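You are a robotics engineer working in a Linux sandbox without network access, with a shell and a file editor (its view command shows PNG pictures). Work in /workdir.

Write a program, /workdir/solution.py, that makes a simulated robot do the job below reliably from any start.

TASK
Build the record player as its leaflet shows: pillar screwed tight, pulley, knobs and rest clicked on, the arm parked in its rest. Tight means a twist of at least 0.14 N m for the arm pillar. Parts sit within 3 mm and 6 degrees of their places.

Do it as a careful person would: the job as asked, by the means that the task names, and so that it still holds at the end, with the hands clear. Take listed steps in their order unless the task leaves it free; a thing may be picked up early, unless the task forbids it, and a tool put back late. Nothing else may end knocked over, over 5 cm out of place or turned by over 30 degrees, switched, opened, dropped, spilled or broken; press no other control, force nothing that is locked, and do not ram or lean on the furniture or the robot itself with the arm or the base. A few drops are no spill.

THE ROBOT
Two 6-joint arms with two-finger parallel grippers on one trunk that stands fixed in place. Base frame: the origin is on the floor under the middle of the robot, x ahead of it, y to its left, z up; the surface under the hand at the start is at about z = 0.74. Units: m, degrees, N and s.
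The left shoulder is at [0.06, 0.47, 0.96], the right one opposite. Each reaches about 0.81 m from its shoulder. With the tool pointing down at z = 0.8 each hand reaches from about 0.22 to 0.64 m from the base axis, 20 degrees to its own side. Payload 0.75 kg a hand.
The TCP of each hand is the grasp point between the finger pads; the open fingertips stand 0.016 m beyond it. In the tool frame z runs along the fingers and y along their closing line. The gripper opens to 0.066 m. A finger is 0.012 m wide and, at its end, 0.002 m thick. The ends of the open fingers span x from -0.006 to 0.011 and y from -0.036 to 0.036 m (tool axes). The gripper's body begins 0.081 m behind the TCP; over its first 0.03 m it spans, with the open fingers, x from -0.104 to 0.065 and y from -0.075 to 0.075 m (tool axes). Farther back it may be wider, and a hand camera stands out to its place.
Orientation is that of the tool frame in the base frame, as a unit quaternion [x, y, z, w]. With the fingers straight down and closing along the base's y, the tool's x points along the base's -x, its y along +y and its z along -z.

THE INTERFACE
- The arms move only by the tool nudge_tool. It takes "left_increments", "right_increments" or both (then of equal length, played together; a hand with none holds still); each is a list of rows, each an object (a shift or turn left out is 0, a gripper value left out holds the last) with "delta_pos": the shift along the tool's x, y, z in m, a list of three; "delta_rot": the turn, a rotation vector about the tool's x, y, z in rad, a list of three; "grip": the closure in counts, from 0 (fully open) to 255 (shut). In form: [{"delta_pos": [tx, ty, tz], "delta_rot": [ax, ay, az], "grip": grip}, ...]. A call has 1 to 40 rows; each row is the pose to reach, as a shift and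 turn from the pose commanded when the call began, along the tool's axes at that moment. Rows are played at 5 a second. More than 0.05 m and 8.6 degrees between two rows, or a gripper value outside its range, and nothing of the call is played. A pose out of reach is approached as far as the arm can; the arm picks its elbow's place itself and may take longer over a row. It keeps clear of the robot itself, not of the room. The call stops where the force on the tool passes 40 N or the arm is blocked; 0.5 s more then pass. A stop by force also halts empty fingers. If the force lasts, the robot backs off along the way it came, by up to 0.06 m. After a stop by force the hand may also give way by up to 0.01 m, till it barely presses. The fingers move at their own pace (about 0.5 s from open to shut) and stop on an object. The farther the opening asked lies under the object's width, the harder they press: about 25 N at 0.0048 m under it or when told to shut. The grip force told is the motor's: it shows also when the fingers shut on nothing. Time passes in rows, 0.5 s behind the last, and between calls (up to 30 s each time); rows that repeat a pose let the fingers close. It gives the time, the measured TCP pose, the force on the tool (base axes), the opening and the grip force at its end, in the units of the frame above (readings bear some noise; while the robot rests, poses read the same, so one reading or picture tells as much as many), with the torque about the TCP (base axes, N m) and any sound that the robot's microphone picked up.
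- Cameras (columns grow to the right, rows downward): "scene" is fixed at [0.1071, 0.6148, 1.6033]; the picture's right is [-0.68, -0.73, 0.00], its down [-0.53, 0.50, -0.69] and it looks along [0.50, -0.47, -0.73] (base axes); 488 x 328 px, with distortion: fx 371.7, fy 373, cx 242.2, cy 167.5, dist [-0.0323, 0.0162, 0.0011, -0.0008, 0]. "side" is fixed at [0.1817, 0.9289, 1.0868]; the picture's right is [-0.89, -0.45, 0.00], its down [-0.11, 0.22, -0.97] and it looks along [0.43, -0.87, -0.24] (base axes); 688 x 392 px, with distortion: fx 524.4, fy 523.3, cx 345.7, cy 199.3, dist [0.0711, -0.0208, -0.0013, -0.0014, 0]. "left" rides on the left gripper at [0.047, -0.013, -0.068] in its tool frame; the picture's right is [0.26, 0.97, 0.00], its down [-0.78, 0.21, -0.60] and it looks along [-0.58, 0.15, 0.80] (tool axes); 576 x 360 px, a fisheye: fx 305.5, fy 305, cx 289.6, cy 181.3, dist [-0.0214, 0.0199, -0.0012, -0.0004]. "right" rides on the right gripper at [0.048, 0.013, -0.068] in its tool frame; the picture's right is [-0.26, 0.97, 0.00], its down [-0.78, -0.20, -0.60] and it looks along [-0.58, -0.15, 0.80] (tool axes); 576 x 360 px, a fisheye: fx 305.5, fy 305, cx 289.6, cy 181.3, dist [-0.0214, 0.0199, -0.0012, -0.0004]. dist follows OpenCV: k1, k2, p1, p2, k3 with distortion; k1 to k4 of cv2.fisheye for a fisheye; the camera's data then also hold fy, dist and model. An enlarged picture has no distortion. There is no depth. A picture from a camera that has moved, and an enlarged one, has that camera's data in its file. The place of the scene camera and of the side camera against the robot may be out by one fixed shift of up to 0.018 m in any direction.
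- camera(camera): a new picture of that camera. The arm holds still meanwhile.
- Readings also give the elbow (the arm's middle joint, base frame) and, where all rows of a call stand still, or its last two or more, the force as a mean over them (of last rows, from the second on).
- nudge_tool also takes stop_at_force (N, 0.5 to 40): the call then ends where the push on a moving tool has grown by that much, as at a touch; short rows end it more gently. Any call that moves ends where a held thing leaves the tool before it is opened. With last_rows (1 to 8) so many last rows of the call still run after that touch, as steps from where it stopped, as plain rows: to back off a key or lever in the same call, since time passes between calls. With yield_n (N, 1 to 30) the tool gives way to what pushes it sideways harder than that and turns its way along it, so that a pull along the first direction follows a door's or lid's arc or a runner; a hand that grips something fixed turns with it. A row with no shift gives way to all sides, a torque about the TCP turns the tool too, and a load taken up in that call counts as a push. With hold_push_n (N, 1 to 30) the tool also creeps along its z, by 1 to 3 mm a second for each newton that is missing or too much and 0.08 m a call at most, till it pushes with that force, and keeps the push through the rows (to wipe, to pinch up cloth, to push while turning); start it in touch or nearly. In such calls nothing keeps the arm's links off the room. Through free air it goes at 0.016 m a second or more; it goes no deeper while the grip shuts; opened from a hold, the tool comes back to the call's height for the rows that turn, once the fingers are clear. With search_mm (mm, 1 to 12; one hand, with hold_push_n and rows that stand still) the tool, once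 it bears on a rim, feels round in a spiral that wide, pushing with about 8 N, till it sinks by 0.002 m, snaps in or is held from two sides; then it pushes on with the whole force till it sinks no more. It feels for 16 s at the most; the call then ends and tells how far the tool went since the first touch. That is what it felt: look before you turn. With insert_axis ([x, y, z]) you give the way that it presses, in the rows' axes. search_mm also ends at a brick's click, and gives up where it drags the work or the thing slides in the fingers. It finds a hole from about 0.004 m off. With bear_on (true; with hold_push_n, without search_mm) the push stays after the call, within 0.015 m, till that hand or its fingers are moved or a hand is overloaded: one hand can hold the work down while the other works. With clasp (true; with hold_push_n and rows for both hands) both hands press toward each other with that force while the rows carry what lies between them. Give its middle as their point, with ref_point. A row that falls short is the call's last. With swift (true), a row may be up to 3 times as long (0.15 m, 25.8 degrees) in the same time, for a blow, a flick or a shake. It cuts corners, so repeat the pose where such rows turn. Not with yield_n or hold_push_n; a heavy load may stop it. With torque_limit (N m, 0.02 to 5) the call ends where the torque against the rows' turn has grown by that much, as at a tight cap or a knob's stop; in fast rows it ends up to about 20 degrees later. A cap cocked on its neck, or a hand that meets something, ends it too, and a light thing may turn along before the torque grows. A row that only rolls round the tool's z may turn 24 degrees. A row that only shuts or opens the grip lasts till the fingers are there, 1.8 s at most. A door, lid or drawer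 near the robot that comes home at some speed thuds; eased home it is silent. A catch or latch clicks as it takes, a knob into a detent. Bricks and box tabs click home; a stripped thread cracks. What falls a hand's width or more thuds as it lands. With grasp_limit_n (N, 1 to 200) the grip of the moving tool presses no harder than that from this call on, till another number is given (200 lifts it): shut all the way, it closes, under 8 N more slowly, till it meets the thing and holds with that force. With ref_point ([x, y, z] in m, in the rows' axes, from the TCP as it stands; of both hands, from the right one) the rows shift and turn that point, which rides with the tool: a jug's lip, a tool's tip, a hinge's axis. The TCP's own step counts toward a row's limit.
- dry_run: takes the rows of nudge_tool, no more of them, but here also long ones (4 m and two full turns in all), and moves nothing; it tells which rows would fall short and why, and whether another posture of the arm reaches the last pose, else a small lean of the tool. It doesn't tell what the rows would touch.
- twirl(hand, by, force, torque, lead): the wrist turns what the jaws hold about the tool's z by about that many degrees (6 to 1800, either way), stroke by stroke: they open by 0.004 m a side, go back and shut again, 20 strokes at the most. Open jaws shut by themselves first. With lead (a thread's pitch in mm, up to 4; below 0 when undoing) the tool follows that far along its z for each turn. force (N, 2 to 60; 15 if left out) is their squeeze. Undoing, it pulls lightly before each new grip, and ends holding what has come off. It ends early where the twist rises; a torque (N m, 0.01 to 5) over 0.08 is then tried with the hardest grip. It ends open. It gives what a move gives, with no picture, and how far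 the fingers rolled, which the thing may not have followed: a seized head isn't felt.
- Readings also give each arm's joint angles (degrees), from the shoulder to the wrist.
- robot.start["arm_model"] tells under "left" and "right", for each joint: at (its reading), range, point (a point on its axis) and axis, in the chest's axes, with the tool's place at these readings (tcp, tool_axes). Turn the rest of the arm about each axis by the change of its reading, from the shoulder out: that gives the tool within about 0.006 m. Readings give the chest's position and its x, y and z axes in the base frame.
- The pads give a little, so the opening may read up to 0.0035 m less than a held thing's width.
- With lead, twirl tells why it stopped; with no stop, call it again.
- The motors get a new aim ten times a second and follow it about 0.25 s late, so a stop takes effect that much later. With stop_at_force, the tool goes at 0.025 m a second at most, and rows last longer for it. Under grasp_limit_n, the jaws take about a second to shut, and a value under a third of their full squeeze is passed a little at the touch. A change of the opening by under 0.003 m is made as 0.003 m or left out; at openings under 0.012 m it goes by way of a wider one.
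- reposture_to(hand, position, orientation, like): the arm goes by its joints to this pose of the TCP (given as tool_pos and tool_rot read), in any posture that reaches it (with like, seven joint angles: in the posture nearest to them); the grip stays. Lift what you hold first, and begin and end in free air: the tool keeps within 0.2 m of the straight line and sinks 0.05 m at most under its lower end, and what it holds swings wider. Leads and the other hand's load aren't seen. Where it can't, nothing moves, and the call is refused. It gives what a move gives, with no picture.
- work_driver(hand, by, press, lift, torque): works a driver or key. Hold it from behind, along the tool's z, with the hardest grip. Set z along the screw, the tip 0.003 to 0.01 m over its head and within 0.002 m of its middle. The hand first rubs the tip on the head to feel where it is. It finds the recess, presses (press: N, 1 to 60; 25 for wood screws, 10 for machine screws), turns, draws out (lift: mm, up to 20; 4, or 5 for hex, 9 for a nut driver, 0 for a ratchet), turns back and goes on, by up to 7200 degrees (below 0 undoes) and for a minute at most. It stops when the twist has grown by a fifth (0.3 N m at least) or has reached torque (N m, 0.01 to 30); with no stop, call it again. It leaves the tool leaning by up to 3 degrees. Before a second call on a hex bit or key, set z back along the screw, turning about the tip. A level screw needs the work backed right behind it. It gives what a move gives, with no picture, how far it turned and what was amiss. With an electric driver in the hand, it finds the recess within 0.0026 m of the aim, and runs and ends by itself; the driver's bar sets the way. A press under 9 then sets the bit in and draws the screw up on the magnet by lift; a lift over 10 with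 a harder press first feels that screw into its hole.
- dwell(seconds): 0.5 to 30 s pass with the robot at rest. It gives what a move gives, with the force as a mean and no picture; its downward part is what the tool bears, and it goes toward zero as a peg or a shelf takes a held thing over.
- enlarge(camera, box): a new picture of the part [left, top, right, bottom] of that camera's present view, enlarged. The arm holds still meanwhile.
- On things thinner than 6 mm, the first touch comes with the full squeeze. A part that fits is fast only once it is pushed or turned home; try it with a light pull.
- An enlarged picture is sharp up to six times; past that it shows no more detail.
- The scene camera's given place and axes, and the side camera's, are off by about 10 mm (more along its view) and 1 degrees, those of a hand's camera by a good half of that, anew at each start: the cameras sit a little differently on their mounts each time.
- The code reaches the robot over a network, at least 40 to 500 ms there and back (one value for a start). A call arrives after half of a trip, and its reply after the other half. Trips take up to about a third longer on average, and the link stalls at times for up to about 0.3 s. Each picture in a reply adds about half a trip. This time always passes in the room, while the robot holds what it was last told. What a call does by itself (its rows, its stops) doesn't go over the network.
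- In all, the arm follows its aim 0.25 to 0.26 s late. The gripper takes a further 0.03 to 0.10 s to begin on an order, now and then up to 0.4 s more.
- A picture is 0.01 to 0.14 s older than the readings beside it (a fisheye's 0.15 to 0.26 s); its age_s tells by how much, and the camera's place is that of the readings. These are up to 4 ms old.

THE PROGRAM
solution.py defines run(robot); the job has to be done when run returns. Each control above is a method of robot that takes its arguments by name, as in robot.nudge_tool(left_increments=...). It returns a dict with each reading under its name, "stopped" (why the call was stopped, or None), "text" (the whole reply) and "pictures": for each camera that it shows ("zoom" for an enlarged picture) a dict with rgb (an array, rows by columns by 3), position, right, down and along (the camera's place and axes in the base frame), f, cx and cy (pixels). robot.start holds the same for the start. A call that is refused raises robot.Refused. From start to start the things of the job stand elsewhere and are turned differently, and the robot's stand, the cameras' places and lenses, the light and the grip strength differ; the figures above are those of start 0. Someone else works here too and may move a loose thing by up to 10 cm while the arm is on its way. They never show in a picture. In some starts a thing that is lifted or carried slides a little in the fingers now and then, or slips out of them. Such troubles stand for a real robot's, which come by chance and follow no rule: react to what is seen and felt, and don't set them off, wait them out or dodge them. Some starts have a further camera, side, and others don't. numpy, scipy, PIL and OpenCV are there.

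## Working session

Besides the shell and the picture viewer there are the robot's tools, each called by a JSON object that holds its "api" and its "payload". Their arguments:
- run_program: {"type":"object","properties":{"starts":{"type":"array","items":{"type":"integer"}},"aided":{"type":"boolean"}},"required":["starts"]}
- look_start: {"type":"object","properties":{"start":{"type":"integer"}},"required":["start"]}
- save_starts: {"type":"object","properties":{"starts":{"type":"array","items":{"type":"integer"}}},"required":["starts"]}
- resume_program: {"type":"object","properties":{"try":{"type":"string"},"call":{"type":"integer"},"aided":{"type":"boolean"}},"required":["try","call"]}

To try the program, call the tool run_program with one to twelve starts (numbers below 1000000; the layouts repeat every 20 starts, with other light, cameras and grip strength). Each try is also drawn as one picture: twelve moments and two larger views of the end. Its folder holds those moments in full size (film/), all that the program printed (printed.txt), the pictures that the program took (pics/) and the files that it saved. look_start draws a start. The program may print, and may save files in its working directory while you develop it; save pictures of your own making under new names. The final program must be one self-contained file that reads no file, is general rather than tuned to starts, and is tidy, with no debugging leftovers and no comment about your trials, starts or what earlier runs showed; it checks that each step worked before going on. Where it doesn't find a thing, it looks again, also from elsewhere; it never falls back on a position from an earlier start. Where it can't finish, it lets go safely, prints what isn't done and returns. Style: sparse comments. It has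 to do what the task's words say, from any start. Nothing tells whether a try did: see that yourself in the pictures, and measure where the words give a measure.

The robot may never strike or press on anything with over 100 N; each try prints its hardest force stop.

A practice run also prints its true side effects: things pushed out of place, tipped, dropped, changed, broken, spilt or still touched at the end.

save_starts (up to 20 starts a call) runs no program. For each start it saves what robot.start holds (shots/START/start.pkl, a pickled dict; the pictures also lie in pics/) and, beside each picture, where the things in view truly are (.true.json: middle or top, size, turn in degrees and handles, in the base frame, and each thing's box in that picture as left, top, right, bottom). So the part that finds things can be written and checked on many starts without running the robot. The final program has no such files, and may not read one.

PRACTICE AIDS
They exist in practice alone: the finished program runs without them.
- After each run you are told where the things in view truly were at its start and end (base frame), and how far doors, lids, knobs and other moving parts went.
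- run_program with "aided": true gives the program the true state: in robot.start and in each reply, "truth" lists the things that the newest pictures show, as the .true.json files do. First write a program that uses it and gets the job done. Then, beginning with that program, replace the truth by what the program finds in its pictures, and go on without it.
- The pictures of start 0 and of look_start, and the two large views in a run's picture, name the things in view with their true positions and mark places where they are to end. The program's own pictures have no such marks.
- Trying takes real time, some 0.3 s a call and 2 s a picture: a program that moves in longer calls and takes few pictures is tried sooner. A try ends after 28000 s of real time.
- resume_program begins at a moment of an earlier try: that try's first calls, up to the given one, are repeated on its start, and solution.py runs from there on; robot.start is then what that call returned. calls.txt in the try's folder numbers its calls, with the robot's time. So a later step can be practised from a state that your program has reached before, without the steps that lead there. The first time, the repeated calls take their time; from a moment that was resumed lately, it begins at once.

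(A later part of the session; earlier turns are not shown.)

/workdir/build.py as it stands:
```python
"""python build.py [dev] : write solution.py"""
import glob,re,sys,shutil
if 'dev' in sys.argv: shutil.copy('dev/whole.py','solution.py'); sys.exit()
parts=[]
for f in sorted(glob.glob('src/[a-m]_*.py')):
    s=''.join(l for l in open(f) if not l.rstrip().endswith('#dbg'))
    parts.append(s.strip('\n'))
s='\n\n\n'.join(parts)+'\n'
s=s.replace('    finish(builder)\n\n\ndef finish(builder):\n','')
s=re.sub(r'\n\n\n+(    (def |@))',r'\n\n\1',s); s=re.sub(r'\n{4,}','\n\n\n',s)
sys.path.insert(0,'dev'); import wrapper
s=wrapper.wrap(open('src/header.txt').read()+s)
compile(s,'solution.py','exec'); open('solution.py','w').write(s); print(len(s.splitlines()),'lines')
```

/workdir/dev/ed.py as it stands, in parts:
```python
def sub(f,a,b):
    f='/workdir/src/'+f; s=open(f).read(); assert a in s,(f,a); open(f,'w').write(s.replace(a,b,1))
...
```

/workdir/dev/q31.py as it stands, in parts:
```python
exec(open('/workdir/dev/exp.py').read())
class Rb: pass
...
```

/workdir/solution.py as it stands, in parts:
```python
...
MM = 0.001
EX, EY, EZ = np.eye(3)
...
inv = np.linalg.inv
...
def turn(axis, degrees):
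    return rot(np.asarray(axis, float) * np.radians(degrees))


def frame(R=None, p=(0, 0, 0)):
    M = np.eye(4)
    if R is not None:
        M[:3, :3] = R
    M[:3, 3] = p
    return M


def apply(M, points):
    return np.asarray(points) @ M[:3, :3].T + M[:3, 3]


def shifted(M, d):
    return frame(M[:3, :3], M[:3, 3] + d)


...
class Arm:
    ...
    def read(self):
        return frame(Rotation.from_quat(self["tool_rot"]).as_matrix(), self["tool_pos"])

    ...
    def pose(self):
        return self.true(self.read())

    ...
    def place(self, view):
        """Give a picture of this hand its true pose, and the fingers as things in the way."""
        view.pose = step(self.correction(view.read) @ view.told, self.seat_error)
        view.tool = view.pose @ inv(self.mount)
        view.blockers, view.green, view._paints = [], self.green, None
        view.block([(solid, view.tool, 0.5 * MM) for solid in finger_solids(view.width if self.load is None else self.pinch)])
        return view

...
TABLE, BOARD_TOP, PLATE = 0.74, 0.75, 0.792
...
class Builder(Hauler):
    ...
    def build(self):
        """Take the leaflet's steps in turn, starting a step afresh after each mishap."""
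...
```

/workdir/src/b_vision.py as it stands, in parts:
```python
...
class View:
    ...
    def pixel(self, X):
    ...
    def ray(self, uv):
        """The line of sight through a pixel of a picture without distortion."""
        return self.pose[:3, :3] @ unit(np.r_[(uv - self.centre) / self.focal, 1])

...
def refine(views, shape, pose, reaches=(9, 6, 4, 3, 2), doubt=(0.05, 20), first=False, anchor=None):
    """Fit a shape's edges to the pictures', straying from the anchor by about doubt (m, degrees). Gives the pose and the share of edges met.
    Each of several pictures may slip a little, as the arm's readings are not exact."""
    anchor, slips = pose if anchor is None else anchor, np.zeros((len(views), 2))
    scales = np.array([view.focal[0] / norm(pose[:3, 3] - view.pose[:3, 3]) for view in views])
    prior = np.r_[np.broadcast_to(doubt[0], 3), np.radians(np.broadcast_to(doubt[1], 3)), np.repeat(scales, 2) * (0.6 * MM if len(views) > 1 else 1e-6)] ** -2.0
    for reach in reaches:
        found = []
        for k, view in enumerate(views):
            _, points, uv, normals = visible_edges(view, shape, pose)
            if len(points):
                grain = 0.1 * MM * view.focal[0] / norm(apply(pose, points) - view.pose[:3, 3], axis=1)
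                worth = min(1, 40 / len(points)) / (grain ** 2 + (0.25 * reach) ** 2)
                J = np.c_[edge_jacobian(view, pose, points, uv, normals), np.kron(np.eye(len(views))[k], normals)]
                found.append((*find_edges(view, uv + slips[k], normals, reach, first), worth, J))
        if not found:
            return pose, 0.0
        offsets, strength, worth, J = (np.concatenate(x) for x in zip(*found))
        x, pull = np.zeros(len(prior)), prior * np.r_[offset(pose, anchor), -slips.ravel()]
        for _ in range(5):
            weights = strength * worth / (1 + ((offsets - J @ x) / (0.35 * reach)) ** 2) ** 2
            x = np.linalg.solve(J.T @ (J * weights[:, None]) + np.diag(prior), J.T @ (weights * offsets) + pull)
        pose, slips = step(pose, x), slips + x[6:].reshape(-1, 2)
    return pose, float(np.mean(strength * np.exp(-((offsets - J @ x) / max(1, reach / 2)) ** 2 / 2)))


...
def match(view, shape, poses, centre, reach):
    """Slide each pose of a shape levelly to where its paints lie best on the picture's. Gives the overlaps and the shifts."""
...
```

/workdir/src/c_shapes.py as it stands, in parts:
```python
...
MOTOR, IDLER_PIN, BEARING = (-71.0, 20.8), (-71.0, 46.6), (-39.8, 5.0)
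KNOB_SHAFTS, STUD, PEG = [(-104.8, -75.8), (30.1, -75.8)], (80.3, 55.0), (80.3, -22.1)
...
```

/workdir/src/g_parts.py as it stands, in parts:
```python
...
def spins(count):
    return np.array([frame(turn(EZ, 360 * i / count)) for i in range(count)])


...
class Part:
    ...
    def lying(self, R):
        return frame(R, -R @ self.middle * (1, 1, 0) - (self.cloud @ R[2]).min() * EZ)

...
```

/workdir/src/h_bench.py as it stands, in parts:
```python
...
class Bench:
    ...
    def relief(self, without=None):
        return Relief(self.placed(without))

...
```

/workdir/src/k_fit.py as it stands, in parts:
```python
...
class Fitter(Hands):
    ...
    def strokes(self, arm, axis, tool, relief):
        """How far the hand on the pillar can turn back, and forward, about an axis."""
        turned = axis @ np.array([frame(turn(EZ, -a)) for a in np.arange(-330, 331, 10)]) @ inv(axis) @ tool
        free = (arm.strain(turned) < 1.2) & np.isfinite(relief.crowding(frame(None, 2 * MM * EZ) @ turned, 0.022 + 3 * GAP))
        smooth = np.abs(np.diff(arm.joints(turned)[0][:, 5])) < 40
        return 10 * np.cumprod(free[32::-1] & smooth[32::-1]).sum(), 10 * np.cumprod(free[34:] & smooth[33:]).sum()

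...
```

```bash
cd /workdir && sed -n 1580,1960p solution.py
```

```text
                    + np.where(relief.clearance(poses, OPEN_HAND, 0.03) > 0.04, 0, np.inf))
            if np.isfinite(cost.min()):
                options.append((arm, poses[cost.argmin()]))
                seen.append(self.coverage(*options[-1], cells, relief))
        for view in views:
            worth *= 1 - 0.5 * self.coverage(view.arm, view.tool, cells, relief)
        worth += 0.004
        for count in (8, 5, 5, 6, 6) if near is None else (2, 3, 6, 6):
            batch = []
            for _ in range(count):
                k = (np.array(seen) @ worth).argmax()
                batch.append(options.pop(k))
                worth *= 1 - 0.7 * seen.pop(k)
            side = (self.active or self.arms[0]).sign
            views += [self.wide_view(*option)
                      for option in sorted(batch, key=lambda o: (o[0].sign != side, o[1][1, 3] * -o[0].sign))]
            if not self.things:
                self.board = fit_board(views, self.board, self.plinth)
            known = len(self.ghosts)
            while not all([self.confirm(thing) for thing in self.recognise(views, self.ghosts[known:])]):
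                pass
            if not self.missing():
                return

    @staticmethod
    def coverage(arm, tool, cells, relief):
        """How well each place on the ground shows from a tool pose."""
        eye, seen = (tool @ arm.mount)[:3, 3], arm.sees(apply(inv(tool), cells))
        seen[seen] = ~relief.hides(cells[seen], eye)
        return seen * np.clip((unit(eye - cells)[:, 2] - 0.45) / 0.35, 0, 1)

    def patches(self, view, paint, relief):
        """The patches of a paint that lie on the ground in a picture, as (how well it shows, place, picture)."""
        maps = view.paints()
        mask = cv2.morphologyEx(np.uint8(maps[paint] > 127), cv2.MORPH_OPEN, np.ones((3, 3)))
        stats, centres = cv2.connectedComponentsWithStats(mask)[2:]
        ground, found = maps["green"] // 2 + maps["wood"] // 2 + maps["cream"] // 2, []
        for (x, y, w, h, pixels), centre in zip(stats[1:], centres[1:]):
            eye, ray = view.pose[:3, 3], view.ray(centre)
            place = relief.meets(eye, ray, 0.009)
            pixel, box = norm(place - eye) / view.focal[0], np.s_[max(0, y - 8):y + h + 8, max(0, x - 8):x + w + 8]
            area, around = pixels * pixel ** 2, 2 * ground[box].sum() / max(1, maps["open"][box].sum() - 255 * pixels)
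            if ray[2] < -0.5 and abs(place[0]
                                     - 0.52) < 0.33 and abs(place[1]) < 0.75 and place[2] < PLATE + 0.03 and around > 0.3:
                if 3e-3 < area < 0.03 if paint == "brown" else 4e-5 < area < 3e-3:
                    found.append((area / pixel * -ray[2], place, view))
        return found

    def doubt(self, part, pose):
        """What speaks against a find that lies off the board."""
        return np.interp(self.off_board(apply(pose, part.middle)), (0, 0.02, 0.12, 0.3), (0, 0.06, 0.14, 0.4))

    def off_board(self, places):
        return norm(np.maximum(np.abs(apply(inv(self.board), places)[..., :2]) - (0.45, 0.19), 0), axis=-1)

    def recognise(self, views, refuted=()):
        """Add the missing parts that show in these pictures; gives those that need a closer look."""
        doubtful = []
        for paint in ("brown", "red", "brass", "black", "grey"):
            parts, fits = [part for part in self.missing() if part.paint == paint], []
            if not parts:
                continue
            relief, reach = self.relief(), max(0.016, 0.7 * max(part.radius for part in parts))
            patches = sorted((patch for view in views for patch in self.patches(self.screen(view), paint, relief)),
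                             key=lambda patch: -patch[0])
            for _ in range(len(parts) + 6):
                if patches:
                    place = patches[0][1]
                    best = list(dict.fromkeys(view for _, other, view in patches if norm((other - place)[:2]) < reach))[:2]
                    patches = [patch for patch in patches if norm((patch[1] - place)[:2]) >= reach]
                    fits += [(part, *identify(best, part, place, reach, 3), best) for part in parts]
            fits.sort(key=lambda fit: self.doubt(*fit[:2]) + 0.06 * haunting(self.ghosts, *fit[:2]) - fit[2])
            for part, pose, score, best in fits:
                thing = Thing(part, frame(turn(EY, 45)))
                thing.put(pose)
                merit = min(score - 0.04, score - self.doubt(part, pose)) - haunting(refuted, part, pose)
                if merit > 0.5 and part in self.missing() and all(norm(t.middle - thing.middle) > 0.012 for t in self.things):
                    self.things.append(thing)
                    doubtful += [thing] * int(merit < 0.72 or len(best) < 2 or paint in ("black", "grey"))
        return doubtful

    def confirm(self, thing):
        """Look closely at a find, and drop it if it is none."""
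        try:
            self.locate(self.nearest_arm(thing.middle), thing, expected=False)
        except Lost:
            self.things.remove(thing)
            self.ghosts.append(thing)
        return thing in self.things

    def standpoints(self, arm, thing):
        """Two poses that show a thing closely from well apart."""
        relief, point = self.relief(thing), thing.middle
        poses, _, yaw = (np.concatenate(x)
                         for x in zip(*[viewpoints(arm, point, d + 1.3 * thing.part.radius) for d in (0.125, 0.2)]))
        eyes = (poses @ arm.mount)[:, :3, 3]
        rays = unit(eyes - point)
        cost = (arm.strain(poses) + 20 * (rays[:, 2] - 0.85) ** 2 + (yaw / 150) ** 2
                + 3 * relief.hides(point, eyes) + 25 * norm(eyes - point, axis=1))
        cost[relief.clearance(poses, OPEN_HAND, 0.02) < 0.022] = np.inf
        pairs = cost[:, None] + cost + 12 * np.maximum(0, rays @ rays.T - 0.72) + ((yaw[:, None] - yaw) / 200) ** 2
        if not np.isfinite(pairs.min()):
            raise Lost(thing)
        return sorted(poses[list(np.unravel_index(pairs.argmin(), pairs.shape))], key=lambda pose: apart(pose, arm.pose)[1])

    def locate(self, arm, thing, wide=None, expected=True):
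        """Measure a thing's pose from two sides."""
        part, views = thing.part, []
        for pose in self.standpoints(arm, thing):
            self.go(arm, pose, FULL_OPENING)
            views.append(self.screen(arm.zoom(thing.middle, part.radius + 0.02), thing))
            if wide is not None:
                wide.append(arm.view(WIDE))
        fits = [identify(views, part, np.r_[thing.middle[:2], lowest(thing.pose, part.cloud)], 0.02),
                likeness(views, part, track(views, part.shape, thing.pose, part.middle, 0.01, 8)[0])]
        pose, score = polish(views, part, *max(fits, key=lambda fit: fit[1]))
        score -= 0.15 * (self.relief(thing).clearance(pose, part.cloud, 4 * MM) > 0.012
                         or lowest(pose, part.cloud) < TABLE - 0.012)
        in_place = norm(apply(pose, part.middle) - thing.middle) < 6 * MM and part.turned(pose, thing.pose) < 15
        if score < (0.63 if not in_place else 0.52 if expected else max(0.54, 0.63 - 0.03 * haunting(self.ghosts, part, pose))):
            raise Lost(thing)
        thing.put(pose)


class Hands(Eyes):
    """Taking things and putting them down."""

    def seize(self, move, shape, pose, middle, radius, thing=None):
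        """Come up to a thing or a handle, look once more, and shut the fingers on it. Gives its pose."""
        arm, wide, relief = move.arm, min(FULL_OPENING, move.opening + 0.022), self.relief(thing)
        mapped = (pose if thing is None or not move.width else self.grounded(thing, relief)) @ move.approach
        backs = np.array([frame(None, -d * EZ) for d in np.arange(0.032, 0.09, 0.01)])
        clear = relief.clearance(mapped @ backs, np.vstack([finger_cloud(wide), body_cloud(wide)]), 8 * MM) > 0.012
        self.go(arm, pose @ move.approach @ backs[clear.argmax()], wide)
        view = arm.zoom(apply(pose, middle), radius + 0.008)
        found, met = track([view if thing is None else self.screen(view, thing)], shape, pose, middle, 0.006, 2)
        if met < 0.5:
            self.flops.append(mapped)
            raise Trouble("what the hand was to take is not there")
        tool, roomy = found @ move.approach, np.isfinite(relief.crowding(mapped, move.opening + 2 * GAP))
        arm.grip(min(FULL_OPENING, move.opening + (2.2 if roomy else 0.4) * GAP) if move.width else 0)
        arrived = arm.feed(tool, tool[:3, 2], slow=4 * MM, stride=2.5 * MM)
        if not arrived and arm.miss(tool) @ tool[:3, 2] > 3.5 * MM:
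            self.flops.append(tool)
            self.retreat(arm)
            raise Trouble("the fingers are blocked")
        self.clench(arm, move.width)
        return found

    @staticmethod
    def clench(arm, width):
        arm.grip(0)
        if not -4.5 * MM < arm.grip(0) - width < 1.6 * MM:
            raise Trouble("the grasp has missed")

    def pick(self, thing, move):
        arm, part = move.arm, thing.part
        thing.pose = self.seize(move, part.shape, thing.pose, part.middle, part.radius, thing)
        astray = arm.miss(thing.pose @ move.approach) @ arm.pose[:3, :3] * (1, 0, 1)
        arm.load, arm.pinch, arm.held = thing, move.width, shifted(inv(move.grasp), astray)
        if not self.threaded(thing):
            ensure(arm.bear(shifted(arm.pose, 0.03 * EZ), EZ, 5 * (part is PLATTER)))
            arm.tare()
            self.gauge(arm)

    def gauge(self, arm):
        """Measure how the load sits in the fingers; it can only have slid and turned between the pads."""
        part, pads = arm.load.part, frame(None, PINCH)
        view = arm.zoom(apply(arm.pose @ arm.held, part.middle), part.radius + 0.008)
        shape, best = Shape().add(part.shape, inv(pads) @ arm.held), (None, 0)
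        for doubt, degrees in ((0.003, 0), (0.009, 0), (0.009, 12), (0.009, -12), (0.009, 25), (0.009, -25)):
            guess = view.tool @ pads @ frame(turn(EY, degrees))
            shifts = grid(doubt, 0.5 * MM, guess[:3, [0, 2]].T)
            start = shifted(guess, shifts[scan(view, shape, guess, shifts, 3).argmax()])
            fit = refine([view], shape, start, (14, 10, 8, 6, 4), ((doubt / 3, 0.5 * MM, doubt / 3), (2, 4, 2)), anchor=guess)
            best = max(best, fit, key=lambda fit: fit[1])
            if best[1] > 0.68:
                break
        if best[1] < 0.45 or not self.holds(arm):
            raise Trouble(f"the {part.name} has slipped")
        arm.held = inv(view.tool) @ best[0] @ inv(pads) @ arm.held

    @staticmethod
    def holds(arm):
        return arm["width"] > arm.pinch - 5 * MM

    def lay(self, arm, end):
        """Put the load down, by feel."""
        self.go(arm, shifted(end @ inv(arm.held), 0.022 * EZ))
        self.gauge(arm)
        self.lower(arm, end)

    def lower(self, arm, end):
        arm.feed(shifted(end @ inv(arm.held), -8 * MM * EZ), -EZ, apply(arm.held, arm.load.part.middle), slow=0.013)
        self.release(arm)

    def shed(self, arm):
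        """Put the load down on a free place, lying as it lay; failing that, on what is below it."""
        thing, relief = arm.load, self.relief(arm.load)
        ends = np.array(self.berths(thing.part, relief, thing.part.lying(thing.pose[:3, :3])) + [thing.pose])
        ends = (ends[:, None] @ thing.part.spins).reshape(-1, 4, 4)
        tools = frame(None, 2 * MM * EZ) @ ends @ inv(arm.held)
        cost = (arm.strain(tools, thing.part is PLATTER) + relief.crowding(tools, arm.pinch + 2 * GAP)
                + 2 * norm(tools[:, :3, 3] - arm.pose[:3, 3], axis=1))
        try:
            self.go(arm, shifted(tools[np.r_[cost[:-1], 99].argmin()], 0.02 * EZ))
        except Trouble as trouble:
            print(trouble)
        self.lower(arm, shifted(arm.pose @ arm.held, -relief.clearance(arm.pose, arm.cloud()) * EZ))

    def release(self, arm):
        """Ease off, open and draw back."""
        arm.relax()
        relief, width = self.relief(arm.load), float(arm["width"]) + MM
        if arm.load is not None:
            arm.load.pose, arm.load = arm.pose @ arm.held, None
        roomy = np.isfinite(relief.crowding(shifted(arm.pose, 3 * MM * EZ), width + 4 * GAP))
        if width > 3 * MM:
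            arm.grip(min(FULL_OPENING, width + (4.2 if roomy else 2.4) * GAP))
        self.retreat(arm)

    @staticmethod
    def retreat(arm):
        back = -arm.pose[:3, 2]
        arm.bear(shifted(arm.pose, 0.035 * back), back, 0)

    def take(self, thing, plan):
        """Measure a thing and pick it up for the move that plan() then gives."""
        arm = self.nearest_arm(thing.middle)
        self.locate(arm, thing)
        move = plan()
        if move.arm is not arm:
            self.locate(move.arm, thing)
            move = plan()
        self.pick(thing, move)
        return move


TIGHT, THREAD = 0.2, 7.8 * MM


class Fitter(Hands):
    """Putting parts onto the plinth."""

    def peeks(self, arm, tool, target):
        """Two poses near a tool pose from which the camera sees a target past the load."""
        part, relief = arm.load.part, self.relief(arm.load)
        moves = np.array([(x, y, z, yaw) for x, y in grid(0.15, 0.025)[:, :2] for z in (0.012, 0.03, 0.05)
                          for yaw in (0, -40, 40)])
        poses = np.array([shifted(about(target, turn(EZ, move[3])) @ tool, move[:3]) for move in moves])
        cost = (arm.strain(poses, part is PLATTER) + norm(moves[:, :3], axis=1) / 0.03
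                + np.abs(moves[:, 3]) / 8 + self.qualms(poses))
        cost[relief.clearance(poses, arm.cloud(), 0.012) < 0.014] = np.inf
        probes = target + (4.5 * MM + 0.06 * part.radius) * AXES
        seen = arm.sees((probes - poses[:, None, :3, 3]) @ poses[:, :3, :3], arm.pinch, (25, 25, 550, 335))
        eyes = (poses @ arm.mount)[:, :3, 3]
        rays = unit(eyes - target)
        cost += 12 * (1 - seen.mean(1)) + 15 * ~seen.any(1) + 6 * relief.hides(target + 4 * MM * EZ, eyes)
        pairs = cost[:, None] + cost + np.maximum(0, 22 - np.degrees(np.arccos(np.clip(rays @ rays.T, -1, 1)))) / 3
        if not np.isfinite(pairs.min()):
            raise Trouble("the place cannot be seen")
        return sorted(poses[list(np.unravel_index(pairs.argmin(), pairs.shape))], key=lambda pose: -apart(pose, tool)[0])

    def aim(self, arm, seat):
        """Measure the host from near where the hand will work, and the load once more; gives the host's pose, or None."""
        part = arm.load.part
        host, mouth = self.host(part), seat[:3, 3] - part.way * part.depth
        target = seat[:3, 3] if part is TONE_ARM else mouth
        close, wide, peeks = [], [], self.peeks(arm, host @ frame(seat[:3, :3], mouth) @ inv(arm.held), apply(host, target))
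        for pose in peeks:
            self.go(arm, pose)
            close.append(arm.zoom(apply(host, target), 0.032))
            wide.append(arm.view(WIDE))
            for view in (close[-1], wide[-1]):
                view.block([(solid, view.tool @ arm.held, 1.5 * MM) for solid in part.shape.solids])
        self.gauge(arm)
        self.refit_plinth(wide)
        host, near = self.host(part), (self.built() if part.host is None else part.host.shape).around(target, 0.03)
        pose, met = track(close, near, host, target, 0.006, 0.15 if part.host is None else 1)
        if met > 0.48:
            return pose
        self.flops += peeks
        return None

    def refit_plinth(self, views):
        """Measure the plinth in close pictures, as the arm's readings err differently in each posture; tell whether it showed."""
        shape, shifts, fits = self.built(), grid(0.012, 0.0015), []
        for shift in (0 * EZ, shifts[sum(scan(view, shape, self.plinth, shifts, 3) for view in views).argmax()]):
            pose = refine(views, shape, shifted(self.plinth, shift), (8, 6, 4, 3, 2), (0.002, 0.5))[0]
            fits.append((pose, np.mean([refine([view], shape, pose, (3, 2), (0.3 * MM, 0.1))[1] for view in views])
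                         - 5 * norm(shift)))
        pose, met = max(fits, key=lambda fit: fit[1])
        if met > 0.42:
            self.place_plinth(pose)
        return met > 0.42

    def enter(self, arm, home, way, depth, lead_in):
        """Bring the load's mouth over its pin and feel it on; tell whether it went."""
        mouth, across = arm.held[:3, 3], swing(EZ, way * np.sign(way[2] + 1e-9))
        self.go(arm, shifted(home, -way * (depth + 0.014)))
        for x, y in ((0, 0), (1, 0), (-0.5, 0.87), (-0.5, -0.87)):
            line = shifted(home, across @ (x, y, 0) * 0.9 * MM)
            arm.feed(shifted(line, -way * (depth - lead_in - MM)), way, mouth, slow=lead_in + 6 * MM)
            for force in (2, 4):
                left = arm.miss(line, mouth) @ way
                if left > depth - lead_in:
                    ensure(arm.bear(shifted(line, -way * (left - MM)), way, force, mouth, stir=1.2 * MM))
            miss = arm.miss(home, mouth)
            if miss @ way < depth - lead_in and norm(np.cross(miss, way)) < 4.5 * MM:
                return True
            ensure(arm.bear(shifted(line, -way * (depth + 0.01)), -way, 0, mouth))
        return False

    def push_home(self, arm, home, way, mouth, forces, clicks, give=3 * MM, guided=True):
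        """Push a part on, harder and harder, till it clicks or is home; tell whether it did. The work may give way by so much. A
        firm pin guides the part along the line on which it went on; on a loose one the hand steers by the line that was seen."""
        def astray():
            miss = arm.miss(home, mouth)
            return miss - way * (miss @ way)

        line, arm.heard = shifted(home, -astray() * guided), ""
        for force in forces:
            for _ in range(12):
                left = arm.miss(line, mouth) @ way
                goal = shifted(line, -way * max(0, left - 3 * MM)) if left > 0 else arm.pose
                stopped = arm.bear(goal, way, force, mouth, stir=0.5 * MM * (force == 6 and left > 4 * MM))
                now = arm.miss(line, mouth) @ way
                line = line if guided else shifted(line, 0.5 * astray().clip(-2 * MM, 2 * MM))
                if "snap" in arm.heard or stopped or now < -give:
                    return "snap" in arm.heard or (not clicks and now < 1.5 * MM)
                if left - now < MM:
                    break
            if force >= 6 and not clicks and now < 1.5 * MM:
                return True
        return False

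    def press(self, thing, seat):
        """Press a part that sits on its pin with the shut fingertips; tell whether it clicked."""
        part, relief, way = thing.part, self.relief(thing), -self.plinth[:3, 2]
        grasps = part.spins[:, None] @ np.array([g[0] for g in pinches((0, 0, part.crown), EX, 0, 0)])
        grasps = grasps[grasps[..., 2, 2] < -0.75]
        tools = thing.pose @ grasps
        cost = np.array([arm.strain(tools) for arm in self.arms]) + 10 * (1 + grasps[:, 2, 2]) + relief.crowding(tools, 0)
        if not np.isfinite(cost.min()):
            raise Stuck(thing)
        i, g = np.unravel_index(cost.argmin(), cost.shape)
        arm, short = self.arms[i], self.misfit(thing, seat)[0]
        thing.pose = self.seize(Move(arm, grasps[g], 0, grasps[g], 0, thing.pose, True), part.shape,
                                thing.pose, part.middle, part.radius, thing)
        tool = thing.pose @ grasps[g]
        for _ in range(5):
            if norm(np.cross(arm.miss(tool), way)) > 0.7 * MM:
                ensure(arm.correct(shifted(tool, -2 * MM * way)))
        done = self.push_home(arm, shifted(tool, (short + 2 * MM) * way), way, TIP, (6, *range(13, 42, 4)), True, 0.016)
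        self.release(arm)
        return arm, done

    def strokes(self, arm, axis, tool, relief):
        """How far the hand on the pillar can turn back, and forward, about an axis."""
        turned = axis @ np.array([frame(turn(EZ, -a)) for a in np.arange(-330, 331, 10)]) @ inv(axis) @ tool
        free = (arm.strain(turned) < 1.2) & np.isfinite(relief.crowding(frame(None, 2 * MM * EZ) @ turned, 0.022 + 3 * GAP))
        smooth = np.abs(np.diff(arm.joints(turned)[0][:, 5])) < 40
        return 10 * np.cumprod(free[32::-1] & smooth[32::-1]).sum(), 10 * np.cumprod(free[34:] & smooth[33:]).sum()

    def screw(self, arm, axis, height):
        """Turn the pillar down its stud from a height, stroke by stroke, till the twist rises; tell whether it did."""
        relief, stops, spun = self.relief(arm.load), 0, heading((inv(axis) @ arm.pose @ arm.held)[:3, 0])

        def tool(spun, height):
            return axis @ frame(turn(EZ, spun), max(height, 0) * EZ) @ inv(arm.held)

        while height > -3 * LEAD:
            back, forward = self.strokes(arm, axis, tool(spun, height), relief)
            if forward >= 30:
                fast = (height - 1.2 * MM) / LEAD * 360
                turns = np.arange(0, min(forward, fast) + 1, 8.0) if fast > 30 else np.arange(0, forward + 1, 4.0)
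                path = [tool(spun - a, height - a / 360 * LEAD) for a in turns[1:]]
                stopped = arm.follow(path, -2 * axis[:3, 2], arm.held[:3, 3], torque_limit=TIGHT)
                turned = turns[-1] if not stopped else (spun + 10 - heading((inv(axis) @ arm.pose @ arm.held)[:3, 0])) % 360 - 10
                spun, height, stops = spun - turned, height - turned / 360 * LEAD, bool(stopped) * (1 + stops * (turned < 12))
                if stops == 2 or not self.holds(arm):
```

```bash
cd /workdir && sed -n 1960,2310p solution.py
```

```text
                if stops == 2 or not self.holds(arm):
                    return self.holds(arm)
                if stopped:
                    arm.relax()
            elif back >= 30:
                arm.relax()
                arm.grip(arm.pinch + 4 * GAP)
                ensure(arm.follow([tool(spun + a, height) for a in np.linspace(0, back, back // 8 + 2)[1:]]))
                spun += back
                for _ in range(4):
                    if norm(arm.miss(tool(spun, height))) > MM:
                        ensure(arm.correct(tool(spun, height)))
                self.clench(arm, arm.pinch)
            else:
                break
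        return False

    def mount(self, arm, seat):
        """Put the load into a seat on its host and let go; tell whether it was felt to go home."""
        thing, part = arm.load, arm.load.part
        if self.threaded(thing):
            way, short = self.host(part)[:3, :3] @ part.way, self.misfit(thing, seat)[0]
            home, axis = shifted(arm.pose, short * way), frame(self.plinth[:3, :3], thing.pose[:3, 3] + short * way)
        else:
            if part is PILLAR:
                axis = self.plinth @ seat
                seat = (seat
                        @ frame(turn(EZ, self.strokes(arm, axis, shifted(axis @ inv(arm.held), 7 * MM * EZ),
                                                      self.relief(thing))[0] - 10)))
            for _ in range(2):
                host = self.aim(arm, seat)
                if host is None:
                    continue
                home, way, axis, short = host @ seat @ inv(arm.held), host[:3, :3] @ part.way, host @ seat, THREAD
                if self.enter(arm, home, way, part.depth, 1.5 * MM if part is PILLAR else 3 * MM):
                    break
            else:
                raise Trouble(f"the {part.name} does not go onto its place")
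        if part is PILLAR:
            done = self.screw(arm, axis, short)
        else:
            forces = (2, 4, 6, 9, 13, 17, 21, 25, 29) if part.clicks else (2, 4, 6, 9, 12, 15)
            done = self.push_home(arm, home, way, arm.held[:3, 3], forces, part.clicks, guided=part.host is None)
        self.release(arm)
        return done

    def inspect(self, arm, thing, seat, within=3 * MM):
        """Look whether a part is in its seat, and note it as fitted or loose."""
        wide, thing.seat = [], None
        self.locate(arm, thing, wide)
        if not self.refit_plinth(wide):
            self.find_plinth(arm)
        short, beside, turned = self.misfit(thing, seat)
        if abs(short) < within and beside < 6.5 * MM and turned < 5:
            self.settle_in(thing, seat)
        return thing.seat is not None

    def carry(self, thing, seat):
        """Bring a loose part to its seat, changing the grasp on the way where need be; gives the arm and whether it went home."""
        part = thing.part
        for _ in range(5):
            move = self.take(thing,
                             lambda: self.plan(thing, (self.host(part) @ seat)[None], self.host(part)[:3, :3] @ part.run_up))
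            if move.final:
                return move.arm, self.mount(move.arm, inv(self.host(part)) @ move.end)
            if part is TONE_ARM and move.end[2, 3] > PLATE:
                self.mount(move.arm, inv(self.plinth) @ move.end)
            else:
                self.lay(move.arm, move.end)
        raise Trouble(f"the {part.name} does not come to lie as it should")

    def fit(self, thing, seat):
        part = thing.part
        arm, done = self.press(thing, seat) if part.clicks and self.threaded(thing) else self.carry(thing, seat)
        if done and part.clicks:
            self.settle_in(thing, seat)
        elif not self.inspect(arm, thing, seat, 3 * MM if done else 2 * MM) or (not done and (part.clicks or part is PILLAR)):
            thing.seat = None
            raise Trouble(f"the {part.name} is not home")


FEET = np.array(list(itertools.product((-0.105, 0.105), (-0.075, 0.075), (0,))))
SEATS = np.array([seat if part.host is None else part.host.seats[0] @ seat for part, seat in STEPS])
WORKPLACES = np.array([[seat[:3, 3], seat[:3, 3] + part.run_up + (part.host is not None) * part.middle]
                       for seat, (part, _) in zip(SEATS, STEPS)])
Handle = collections.namedtuple("Handle", "point width step fitted cost")
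HANDLES = [Handle(np.array(point) * MM, width * MM, *rest) for point, width, *rest in (
    ((*BEARING, 1), 16.4, 4, False, 0), ((*IDLER_PIN, 4.5), 6, 1, False, 0.6), ((*KNOB_SHAFTS[0], 0), 6, 2, False, 0.8),
    ((*KNOB_SHAFTS[1], 0), 6, 3, False, 0.8), ((*STUD, 0), 8, 5, False, 0.6), ((*PEG, 0), 6, 6, False, 2),
                                                                                       ((*BEARING, 26), 38.2, 4, True, 0.6))]
Pull = collections.namedtuple("Pull", "gain handle path blockers climbs")


def flat(poses, points):
    """Points as seen in the frame of each of many poses, in plan."""
    return ((points - poses[..., None, :3, 3]) @ poses[..., :3, :3])[..., :2]


class Hauler(Fitter):
    """Drawing the plinth along, so that the hands reach its places."""

    def done(self, index):
        return any(norm(thing.seat[:3, 3] - SEATS[index, :3, 3]) < 0.012 for thing in self.fitted(STEPS[index][0]))

    @staticmethod
    def slides(start, point):
        """The plinth's poses, each centimetre, when a point of it is pulled in each of many directions."""
        ways = 0.01 * spins(24)[:, :3, 0]
        poses = [np.tile(start, (len(ways), 1, 1))]
        for _ in range(26):
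            across = np.cross(EZ, poses[-1][:, :3, :3] @ (point * (1, 1, 0)))
            turned = 1.3 * (across * ways).sum(1) / (0.129 ** 2 + 1.69 * (across ** 2).sum(1))
            pose = poses[-1].copy()
            pose[:, :3, :3] = spin(2, np.degrees(turned)) @ pose[:, :3, :3]
            pose[:, :3, 3] += ways - turned[:, None] * across
            poses.append(pose)
        return np.stack(poses, 1)

    def distances(self, poses, points):
        """How far points of the plinth are from each shoulder, in plan."""
        places = points @ np.swapaxes(poses[..., :3, :3], -1, -2) + poses[..., None, :3, 3]
        return np.array([norm((places - arm.shoulder)[..., :2], axis=-1) for arm in self.arms])

    def hardship(self, poses, index):
        """A cost for how far out the places for this and the later steps lie; what cannot be handed over counts for its own
        arm."""
        far, cost = np.maximum(*(self.distances(poses, WORKPLACES[:, k]) for k in (0, 1))), 0
        close = np.maximum(0, (0.29 - poses[..., 0, :3] @ WORKPLACES[:, 0].T - poses[..., 0, 3:]) / 0.025) ** 2
        bearers = {thing.part: self.arms.index(self.nearest_arm(thing.middle))
                   for thing in self.loose() if thing.part is PLATTER or thing in self.stuck}
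        for k, (part, _) in list(enumerate(STEPS))[index:]:
            near = far[bearers[part], ..., k] - 0.02 * (part is PLATTER) if part in bearers else far[..., k].min(0)
            own = np.maximum(0, (near - 0.56) / 0.014 if part is PILLAR else (near - 0.61) / 0.028) ** 2 + close[..., k]
            cost = cost + (8 * np.sqrt(own + 4) - 16 if k == index else 1.5 * np.sqrt(own + 4) - 3)
        return cost

    def footing(self, poses, handle):
        """Along paths of the plinth: a cost for standing over the board's edge, and whether feet have had to climb it."""
        places = np.vstack([FEET, np.zeros(3)]) @ np.swapaxes(poses[..., :3, :3], -1, -2) + poses[..., None, :3, 3]
        off = (np.abs(apply(inv(self.board), places)[..., :2]) - (0.43, 0.165)).max(-1)
        feet, farthest = off[..., :4], np.maximum.accumulate(off[..., :4], 1)
        climbing = np.maximum.accumulate((farthest > 0.008) & (feet < np.minimum(0.014, farthest - 0.003)), 1)
        lifted = (unit(FEET) @ handle.point > 0.045) & (not handle.fitted)
        teeters = np.maximum(0, 1 - np.abs(off[..., 4]) / 0.04)
        return (2.5 * (feet.max(-1) > -0.008) + 3 * teeters + np.where(climbing, np.where(lifted, 2, np.inf), 0).max(-1),
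                climbing.any(-1))

    def pulls(self, start, index):
        """The best straight pulls by each handle in each direction; gain is what one saves less what it costs."""
        loose = [thing for thing in self.loose() if np.abs(flat(self.plinth, thing.middle[None]) / (0.125, 0.095)).max() > 1]
        edges = [(0.215, y, 0) for y in np.arange(-0.6, 0.6, 0.03)] + [apply(self.board, (x, 0.195, 0))
                                                                       for x in np.arange(-0.51, -0.08, 0.03)]
        fixed = [apply(self.board, solid.corners[::2]) for solid in BOARD.solids[1:]] + [np.array(edges)]
        obstacles = [(None, points) for points in fixed] + [(thing, apply(thing.pose, thing.part.cloud[::7])) for thing in loose]
        for handle in HANDLES:
            if self.done(handle.step) != handle.fitted:
                continue
            poses, touched = self.slides(start, handle.point), {}
            cost, climbs = self.footing(poses, handle)
            cost += self.hardship(poses, index)
            for thing, points in obstacles:
                gap = norm(np.maximum(np.abs(flat(poses, points)) - (0.125, 0.095), 0), axis=-1).min(-1)
                hit = touched[thing] = np.maximum.accumulate(gap < np.minimum(gap[:, :1] - 0.002, 0.018), 1)
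                crowds = 0 if thing is None else np.maximum(0, 1 - gap / 0.035) * (40 if thing in self.stuck else 2)
                cost += np.where(hit, np.inf if thing is None or thing in self.stuck else 5, crowds)
            reach = self.distances(poses, handle.point[None])[..., 0].min(0)
            strain = np.maximum(0, np.maximum.accumulate(reach, 1) - 0.62) / np.where(climbs, 0.028, 0.04)
            toll = np.where(strain < 2.5, strain ** 2, np.inf)
            gain = cost[0, 0] - cost - toll - handle.cost - 0.15 * np.arange(poses.shape[1])
            for way, end in {(way, end + least) for least in (2, 4) for way, end in enumerate(gain[:, least:].argmax(1))}:
                if np.isfinite(gain[way, end]):
                    yield Pull(gain[way, end], handle, poses[way, :end + 1],
                               [thing for thing in loose if touched[thing][way, end]], climbs[way, min(end, 7)])

    def best_pulls(self, index):
        """Pulls, the best first; while the work would stay too far, each counts with the best series that can follow it."""
        pulls, seen = list(self.pulls(self.plinth, index)), set()
        series = [(pull.gain, k, pull.path[-1]) for k, pull in enumerate(pulls)]
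        while series and len(seen) < 150:
            gain, k, pose = series.pop(np.argmax([gain for gain, _, _ in series]))
            pulls[k] = pulls[k]._replace(gain=max(gain, pulls[k].gain))
            if self.hardship(pose if gain > 0 else self.plinth, index) < 14:
                break
            cell = tuple(np.round([*pose[:2, 3] / 0.015, heading(pose[:3, 0]) / 5]))
            if cell not in seen:
                seen.add(cell)
                series += [(gain + pull.gain - 1, k, pull.path[-1]) for pull in self.pulls(pose, index) if pull.gain > -25]
        return sorted(pulls, key=lambda pull: -pull.gain)[:12]

    def hold_for(self, handle, path):
        """The move that takes a handle and draws it along a path, with a finger behind it if that can be; or None."""
        grasps = spins(24)[:, None] @ np.array([g[0] for g in pinches((0, 0, 0), EX, 0, 4)])
        grasps = grasps[grasps[..., 2, 2] < -0.6]
        grasps[:, :3, 3] += handle.point + np.outer(1.2 * MM - lowest(grasps, finger_cloud(0)), EZ)
        tools, opening = path[[0, -1], None] @ grasps, handle.width + 2 * GAP
        way = unit(apply(path[-1], handle.point) - apply(path[0], handle.point))
        cost = np.array([arm.strain(tools).sum(0) + 0.1 * (arm.joints(tools[0])[0][:, 5] / 90) ** 2 for arm in self.arms])
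        cost += (4 * (1 + grasps[:, 2, 2]) + 4 * (1 - (tools[0, :, :3, 1] @ way) ** 2)
                 + self.relief().crowding(frame(None, 2 * MM * EZ) @ tools[0], opening))
        cost += self.qualms(tools[0])
        i, g = np.unravel_index(cost.argmin(), cost.shape)
        return (Move(self.arms[i], grasps[g], opening, grasps[g], handle.width, path[-1], True)
                if np.isfinite(cost.min()) else None)

    def clear(self, thing, path):
        """Put a part down out of the plinth's way."""
        relief = Relief(self.placed(thing) + [(PLINTH, pose) for pose in path[::-3]])
        move = self.take(thing, lambda: self.plan(thing, self.stages(thing.part, relief, thing.part.waits[0])[0]))
        self.lay(move.arm, move.end)

    @staticmethod
    def hoisted(arm, tools):
        """The fingertips' path a little higher up, with the hand leaning so that the shoulder, which is weak at long reach, need
        not rise."""
        leans = np.arange(-25, 25, 0.5)
        tools = np.array([shifted(tools[0], 5 * MM * EZ)] + [shifted(tool, 0.01 * EZ) for tool in tools])
        options = tools[:, None] @ np.array([about(PINCH, turn(EY, a)) for a in leans])
        q, stretch = arm.joints(options)
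        cost = np.maximum(0, arm.joints(arm.pose)[0][1] - q[..., 1]) + 0.03 * np.abs(leans) + 99 * (stretch > 0.602)
        return options[range(len(tools)), cost.argmin(1)]

    def draw(self, move, pull, path):
        """Draw the plinth along a path by a handle; where feet hang over the board's edge, lift them onto it."""
        arm, point, start = move.arm, pull.handle.point, self.plinth
        self.seize(move, self.built().around(point, 0.03), start, point, 0.024)
        tools, before = path @ inv(start) @ arm.pose, arm.pose
        way = unit(tools[-1, :3, 3] - tools[0, :3, 3])
        tools = self.hoisted(arm, tools) if pull.climbs else tools[1:]
        stopped = arm.follow(tools, 3 * way + 9 * EZ if pull.climbs else 5 * way)
        for _ in range(0 if pull.climbs else 3):
            behind = arm.miss(tools[-1]) * (1, 1, 0)
            if not stopped and norm(behind) > 8 * MM and norm(arm["force"][:2]) < 19:
                stopped = arm.correct(shifted(arm.pose, unit(behind) * min(norm(behind), 0.012)), within=MM)
        self.place_plinth(shifted(path[-1], -arm.miss(tools[-1]) * (1, 1, 0)))
        if pull.climbs and not stopped:
            arm.bear(shifted(arm.pose, (before[2, 3] - arm.pose[2, 3]) * EZ), -EZ, 0)
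        self.release(arm)
        self.find_plinth(arm, 25)
        return apart(start, self.plinth)[0] > 0.25 * apart(start, path[-1])[0]

    def bring_near(self, index):
        """Move the plinth for as long as that makes the work easier."""
        for least in [3.5] + [1.5] * 9:
            for pull in self.best_pulls(index):
                path = pull.path[:6 if pull.climbs else 8]
                move = self.hold_for(pull.handle, path) if pull.gain > least else None
                if move is not None:
                    break
            else:
                return
            if pull.blockers:
                self.clear(pull.blockers[0], pull.path)
            elif not self.draw(move, pull, path):
                self.flops.append(path[0] @ move.approach)
                raise Trouble("the plinth does not follow")


class Builder(Hauler):
    """The job as a whole."""

    def spare(self, part, seat):
        """The loose part of a kind that lies nearest a seat; one that shows nowhere on the table is sought at that seat."""
        place = self.host(part) @ seat
        if part in self.missing():
            self.survey()
        spares = [thing for thing in self.loose() if thing.part is part]
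        if not spares:
            spares = [Thing(part, place)]
            self.things += spares
            self.locate(self.nearest_arm(place[:3, 3]), spares[0])
        return min(spares, key=lambda thing: norm(thing.middle - place[:3, 3]))

    def let_go(self):
        """Get both hands empty and off the work; gives the things that had slipped out of them."""
        slipped = []
        for arm in self.arms:
            arm.command, arm.slack = arm.read(), np.zeros(6)
            if arm.load is not None and self.holds(arm) and not self.threaded(Thing(arm.load.part, arm.pose @ arm.held)):
                self.shed(arm)
            if arm.load is not None or arm["gripper_force"] > 3:
                slipped += [arm.load] if arm.load is not None else []
                self.release(arm)
        return slipped

    def recover(self, trouble, thorough):
        """Find out how things stand after a mishap."""
        lost = [thing for thing in self.let_go() if not self.threaded(thing)]
        if isinstance(trouble, Lost):
            lost.append(trouble.thing)
            self.ghosts.append(trouble.thing)
        self.things = [thing for thing in self.things if thing not in lost]
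        self.find_plinth(self.active or self.nearest_arm(self.plinth[:3, 3]), 25)
        if thorough:
            self.things = [thing for thing in self.things if thing.seat is not None or self.threaded(thing)]
            self.survey()
        elif lost:
            self.survey(near=lost[0].middle)
        self.review((TONE_ARM,))

    def pending(self):
        return [index for index in range(len(STEPS)) if not self.done(index)]

    def review(self, parts):
        """Tell whether these parts, which only lie in their places, are still there."""
        return all(self.inspect(self.nearest_arm(thing.middle), thing, part.seats[0]) for part in parts
                   for thing in self.fitted(part))

    def build(self):
        """Take the leaflet's steps in turn, starting a step afresh after each mishap."""
        mishaps, trouble = collections.Counter(), None
        while max(mishaps.values(), default=0) < 20:
            index = min(self.pending(), default=None)
            try:
                if not self.things:
                    self.survey(self.orient())
                elif trouble is not None:
                    self.recover(trouble, mishaps[index] % 4 == 0)
                elif index is not None:
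                    self.bring_near(index)
                    self.fit(self.spare(*STEPS[index]), STEPS[index][1])
                    self.stuck = []
                elif self.review((TONE_ARM, WEIGHT)):
                    return
                trouble = None
            except (Trouble, self.robot.Refused, ValueError, IndexError, cv2.error) as error:
                trouble = error
                self.stuck += [error.thing] if isinstance(error, Stuck) else []
                mishaps[index] += 1
                print(f"Trying again: {error}")


def run(robot):
    builder = Builder(robot)
    builder.build()
    try:
        builder.let_go()
        if builder.active is not None:
            builder.park(builder.active)
    except (Trouble, builder.robot.Refused) as trouble:
        print(trouble)
    left = [STEPS[index][0].name for index in builder.pending()]
    print("Not fitted: " + ", ".join(left) if left else "The record player is built.")
```

```bash
cd /workdir && cat dev/ed.py && grep -n "clip(-3e4" src/*.py; grep -n -A1 "roots = " src/c_shapes.py; grep -n "ray\[2\] < -0.5" src/*.py; grep -n -A3 "^HANDLES" src/l_haul.py; grep -n -B1 -A1 "self.strokes(arm, axis, shifted" src/k_fit.py; grep -n -A1 "self.attitudes = " src/g_parts.py; grep -n "return \[(shape, pose) for shape, pose in fixed" src/*.py; grep -n -A2 "def likeness" src/g_parts.py;  grep -n -A3 "def likeness" src/g_parts.py | tail -1; grep -n -B6 -A3 "return move$" src/h_bench.py; grep -n "move = self.take(thing, lambda: self.plan(thing, (self.host" src/*.py
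```

```text
def sub(f,a,b):
    f='/workdir/src/'+f; s=open(f).read(); assert a in s,(f,a); open(f,'w').write(s.replace(a,b,1))
def cut(f,a,b,new):
    f='/workdir/src/'+f; s=open(f).read(); i=s.index(a); j=s.index(b,i+1) if b else len(s); open(f,'w').write(s[:i]+new+s[j:])
src/b_vision.py:87:                    outline = cv2.convexHull(self.pixel(np.vstack([ahead[:, 0], cuts.reshape(-1, 3)])).clip(-3e4, 3e4).astype(np.int32))
172:    roots = [(x, side * (half + y), z) for side in (1, -1) for z, xs, ys in ((-26, (-16, 0, 16), (4, 19)), (-40, (-21, 2, 25), (5, 23)), (-57, (-27, 0, 26), (7, 24))) for x in xs for y in ys]
173-    boxes = [((-20, 0, 20), np.linspace(-75, 75, 11), (-81, -105)), ((38, 52, 66), (-25, -12, 0, 12, 25), (-72, -96)),
src/i_eyes.py:166:            if ray[2] < -0.5 and abs(place[0] - 0.52) < 0.33 and abs(place[1]) < 0.75 and place[2] < PLATE + 0.03 and around > 0.3:
5:HANDLES = [Handle(np.array(point) * MM, width * MM, *rest) for point, width, *rest in (
6-    ((*BEARING, 1), 16.4, 4, False, 0), ((*IDLER_PIN, 4.5), 6, 1, False, 0.6), ((*KNOB_SHAFTS[0], 0), 6, 2, False, 0.8),
7-    ((*KNOB_SHAFTS[1], 0), 6, 3, False, 0.8), ((*STUD, 0), 8, 5, False, 0.6), ((*PEG, 0), 6, 6, False, 2), ((*BEARING, 26), 38.2, 4, True, 0.6))]
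8-Pull = collections.namedtuple("Pull", "gain handle path blockers climbs")
174-                axis = self.plinth @ seat
175:                seat = seat @ frame(turn(EZ, self.strokes(arm, axis, shifted(axis @ inv(arm.held), 7 * MM * EZ), self.relief(thing))[0] - 10))
176-            for _ in range(2):
33:        self.attitudes = np.array([spun @ self.lying(R) for R in [*lays, *leans]
34-                                   for spun in spins(60 if self.radius > 0.05 and not self.round else 1 if self.round and abs(R[2, 2]) > 0.99 else 24)])
src/h_bench.py:75:        return [(shape, pose) for shape, pose in fixed if pose is not None] + [(t.part.shape, t.pose) for t in self.things if t is not without]
99:def likeness(views, part, pose, doubt=0.003, degrees=8):
100-    """The pose fitted from a near guess, and how well its edges and paints then agree with the pictures (0 to 1)."""
101-    pose, met = settle(views, part.shape, pose, doubt, degrees)
102-    return pose, (met + np.mean([match(view, part.shape, pose[None], apply(pose, part.middle), 2 * MM)[0][0] for view in views])) / 2
158-        total = start + costs + togo[:, None, None]
159-        if not np.isfinite(total.min()):
160-            raise Stuck(thing)
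161-        k, i, g = np.unravel_index(total.argmin(), total.shape)
162-        move = Move(self.arms[i], approaches[i, g], openings[i, g], part.grasps[g], part.widths[g], poses[k] @ part.spins[spun[k, i, g]], k < goals)
163-        L('plan',part.name,self.arms[i].side,'goal' if k<goals else 'stage %s z%.0f'%(poses[k][:3,3],angle(poses[k][:3,2],EZ)),'cost %.1f %.1f %.1f'%(start[i,g],costs[k,i,g],togo[k]),'w%.0f/%.0f'%(mm(part.widths[g]),mm(move.opening)),'tilt %.0f %.0f'%(angle((thing.pose@move.approach)[:3,2],-EZ),angle((move.end@move.grasp)[:3,2],-EZ))) #dbg
164:        return move
src/k_fit.py:210:            move = self.take(thing, lambda: self.plan(thing, (self.host(part) @ seat)[None], self.host(part)[:3, :3] @ part.run_up))
```

```bash
cd /workdir && cp -r src bak/0037 && cat > /tmp/e.py <<'EOF'
import sys; sys.path.insert(0,'/workdir/dev')
from ed import *
sub('b_vision.py','''                    outline = cv2.convexHull(self.pixel(np.vstack([ahead[:, 0], cuts.reshape(-1, 3)])).clip(-3e4, 3e4).astype(np.int32))
''','''                    pixels = self.pixel(np.vstack([ahead[:, 0], cuts.reshape(-1, 3)]))
                    outline = cv2.convexHull(pixels.clip(-3e4, 3e4).astype(np.int32))
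''')
sub('c_shapes.py','''    roots = [(x, side * (half + y), z) for side in (1, -1) for z, xs, ys in ((-26, (-16, 0, 16), (4, 19)), (-40, (-21, 2, 25), (5, 23)), (-57, (-27, 0, 26), (7, 24))) for x in xs for y in ys]
''','''    levels = (-26, (-16, 0, 16), (4, 19)), (-40, (-21, 2, 25), (5, 23)), (-57, (-27, 0, 26), (7, 24))
    roots = [(x, side * (half + y), z) for side in (1, -1) for z, xs, ys in levels for x in xs for y in ys]
''')
sub('i_eyes.py','''            if ray[2] < -0.5 and abs(place[0] - 0.52) < 0.33 and abs(place[1]) < 0.75 and place[2] < PLATE + 0.03 and around > 0.3:
''','''            on_table = abs(place[0] - 0.52) < 0.33 and abs(place[1]) < 0.75 and place[2] < PLATE + 0.03
            if ray[2] < -0.5 and on_table and around > 0.3:
''')
sub('l_haul.py','''((*PEG, 0), 6, 6, False, 2), ((*BEARING''','''((*PEG, 0), 6, 6, False, 2),
    ((*BEARING''')
sub('k_fit.py','''                seat = seat @ frame(turn(EZ, self.strokes(arm, axis, shifted(axis @ inv(arm.held), 7 * MM * EZ), self.relief(thing))[0] - 10))
''','''                back, _ = self.strokes(arm, axis, shifted(axis @ inv(arm.held), 7 * MM * EZ), self.relief(thing))
                seat = seat @ frame(turn(EZ, back - 10))
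''')
sub('g_parts.py','''        self.attitudes = np.array([spun @ self.lying(R) for R in [*lays, *leans]
                                   for spun in spins(60 if self.radius > 0.05 and not self.round else 1 if self.round and abs(R[2, 2]) > 0.99 else 24)])
''','''        yaws = 60 if self.radius > 0.05 and not self.round else 24
        self.attitudes = np.array([spun @ self.lying(R) for R in [*lays, *leans]
                                   for spun in spins(1 if self.round and abs(R[2, 2]) > 0.99 else yaws)])
''')
sub('h_bench.py','''        return [(shape, pose) for shape, pose in fixed if pose is not None] + [(t.part.shape, t.pose) for t in self.things if t is not without]
''','''        things = [(thing.part.shape, thing.pose) for thing in self.things if thing is not without]
        return [(shape, pose) for shape, pose in fixed if pose is not None] + things
''')
sub('g_parts.py','''    return pose, (met + np.mean([match(view, part.shape, pose[None], apply(pose, part.middle), 2 * MM)[0][0] for view in views])) / 2
''','''    overlaps = [match(view, part.shape, pose[None], apply(pose, part.middle), 2 * MM)[0][0] for view in views]
    return pose, (met + np.mean(overlaps)) / 2
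''')
sub('b_vision.py','''    """Fit a shape's edges to the pictures', straying''','''    """Fit a shape's edges to the pictures', straying''')
EOF
python /tmp/e.py && cat >> build.py <<'EOF'
EOF
python - <<'EOF'
s=open('/workdir/build.py').read()
s=s.replace("s=re.sub(r'\\n\\n\\n+(    (def |@))'","s=re.sub(r'        move = (Move\\(.*\\))\\n        return move\\n',r'        return \\1\\n',s)\ns=re.sub(r'\\n\\n\\n+(    (def |@))'",1)
open('/workdir/build.py','w').write(s)
EOF
python build.py && grep -n -A1 "return Move" solution.py; awk 'length>130' solution.py; python -m pyflakes solution.py 2>/dev/null; grep -n -B1 '^ *[a-z]*\."""$' solution.py; grep -n "#" solution.py
```

```text
2298 lines
1449:        return Move(self.arms[i], approaches[i, g], openings[i, g], part.grasps[g], part.widths[g],
1450-                    poses[k] @ part.spins[spun[k, i, g]], k < goals)
822-        """Creep up to a pose along a way, keeping to that line, in short strides over the last slow stretch; tell whether it got
823:        there."""
--
845-        """The command under which the joints, leading their friction by so much, are at q with a point of the tool bearing on
846:        something."""
--
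1151-    """A kind of part: its shape, the ways it lies and is held, how it goes onto its host, and where one that clicks is
1152:    pressed."""
--
2081-        """A cost for how far out the places for this and the later steps lie; what cannot be handed over counts for its own
2082:        arm."""
92:# Colours as seen from the board's green: log red/green, log blue/green, and their scatter.
```

```bash
cd /workdir && grep -n "Creep up to a pose\|The command under which\|A kind of part: its\|A cost for how far out" src/*.py; ls runs | tail -3; wc -l solution.py
```

```text
src/d_arm.py:158:        """Creep up to a pose along a way, keeping to that line, in short strides over the last slow stretch; tell whether it got there."""
src/d_arm.py:181:        """The command under which the joints, leading their friction by so much, are at q with a point of the tool bearing on something."""
src/g_parts.py:20:    """A kind of part: its shape, the ways it lies and is held, how it goes onto its host, and where one that clicks is pressed."""
src/l_haul.py:43:        """A cost for how far out the places for this and the later steps lie; what cannot be handed over counts for its own arm."""
035_start219
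036_start185
037_start212
2298 solution.py
```

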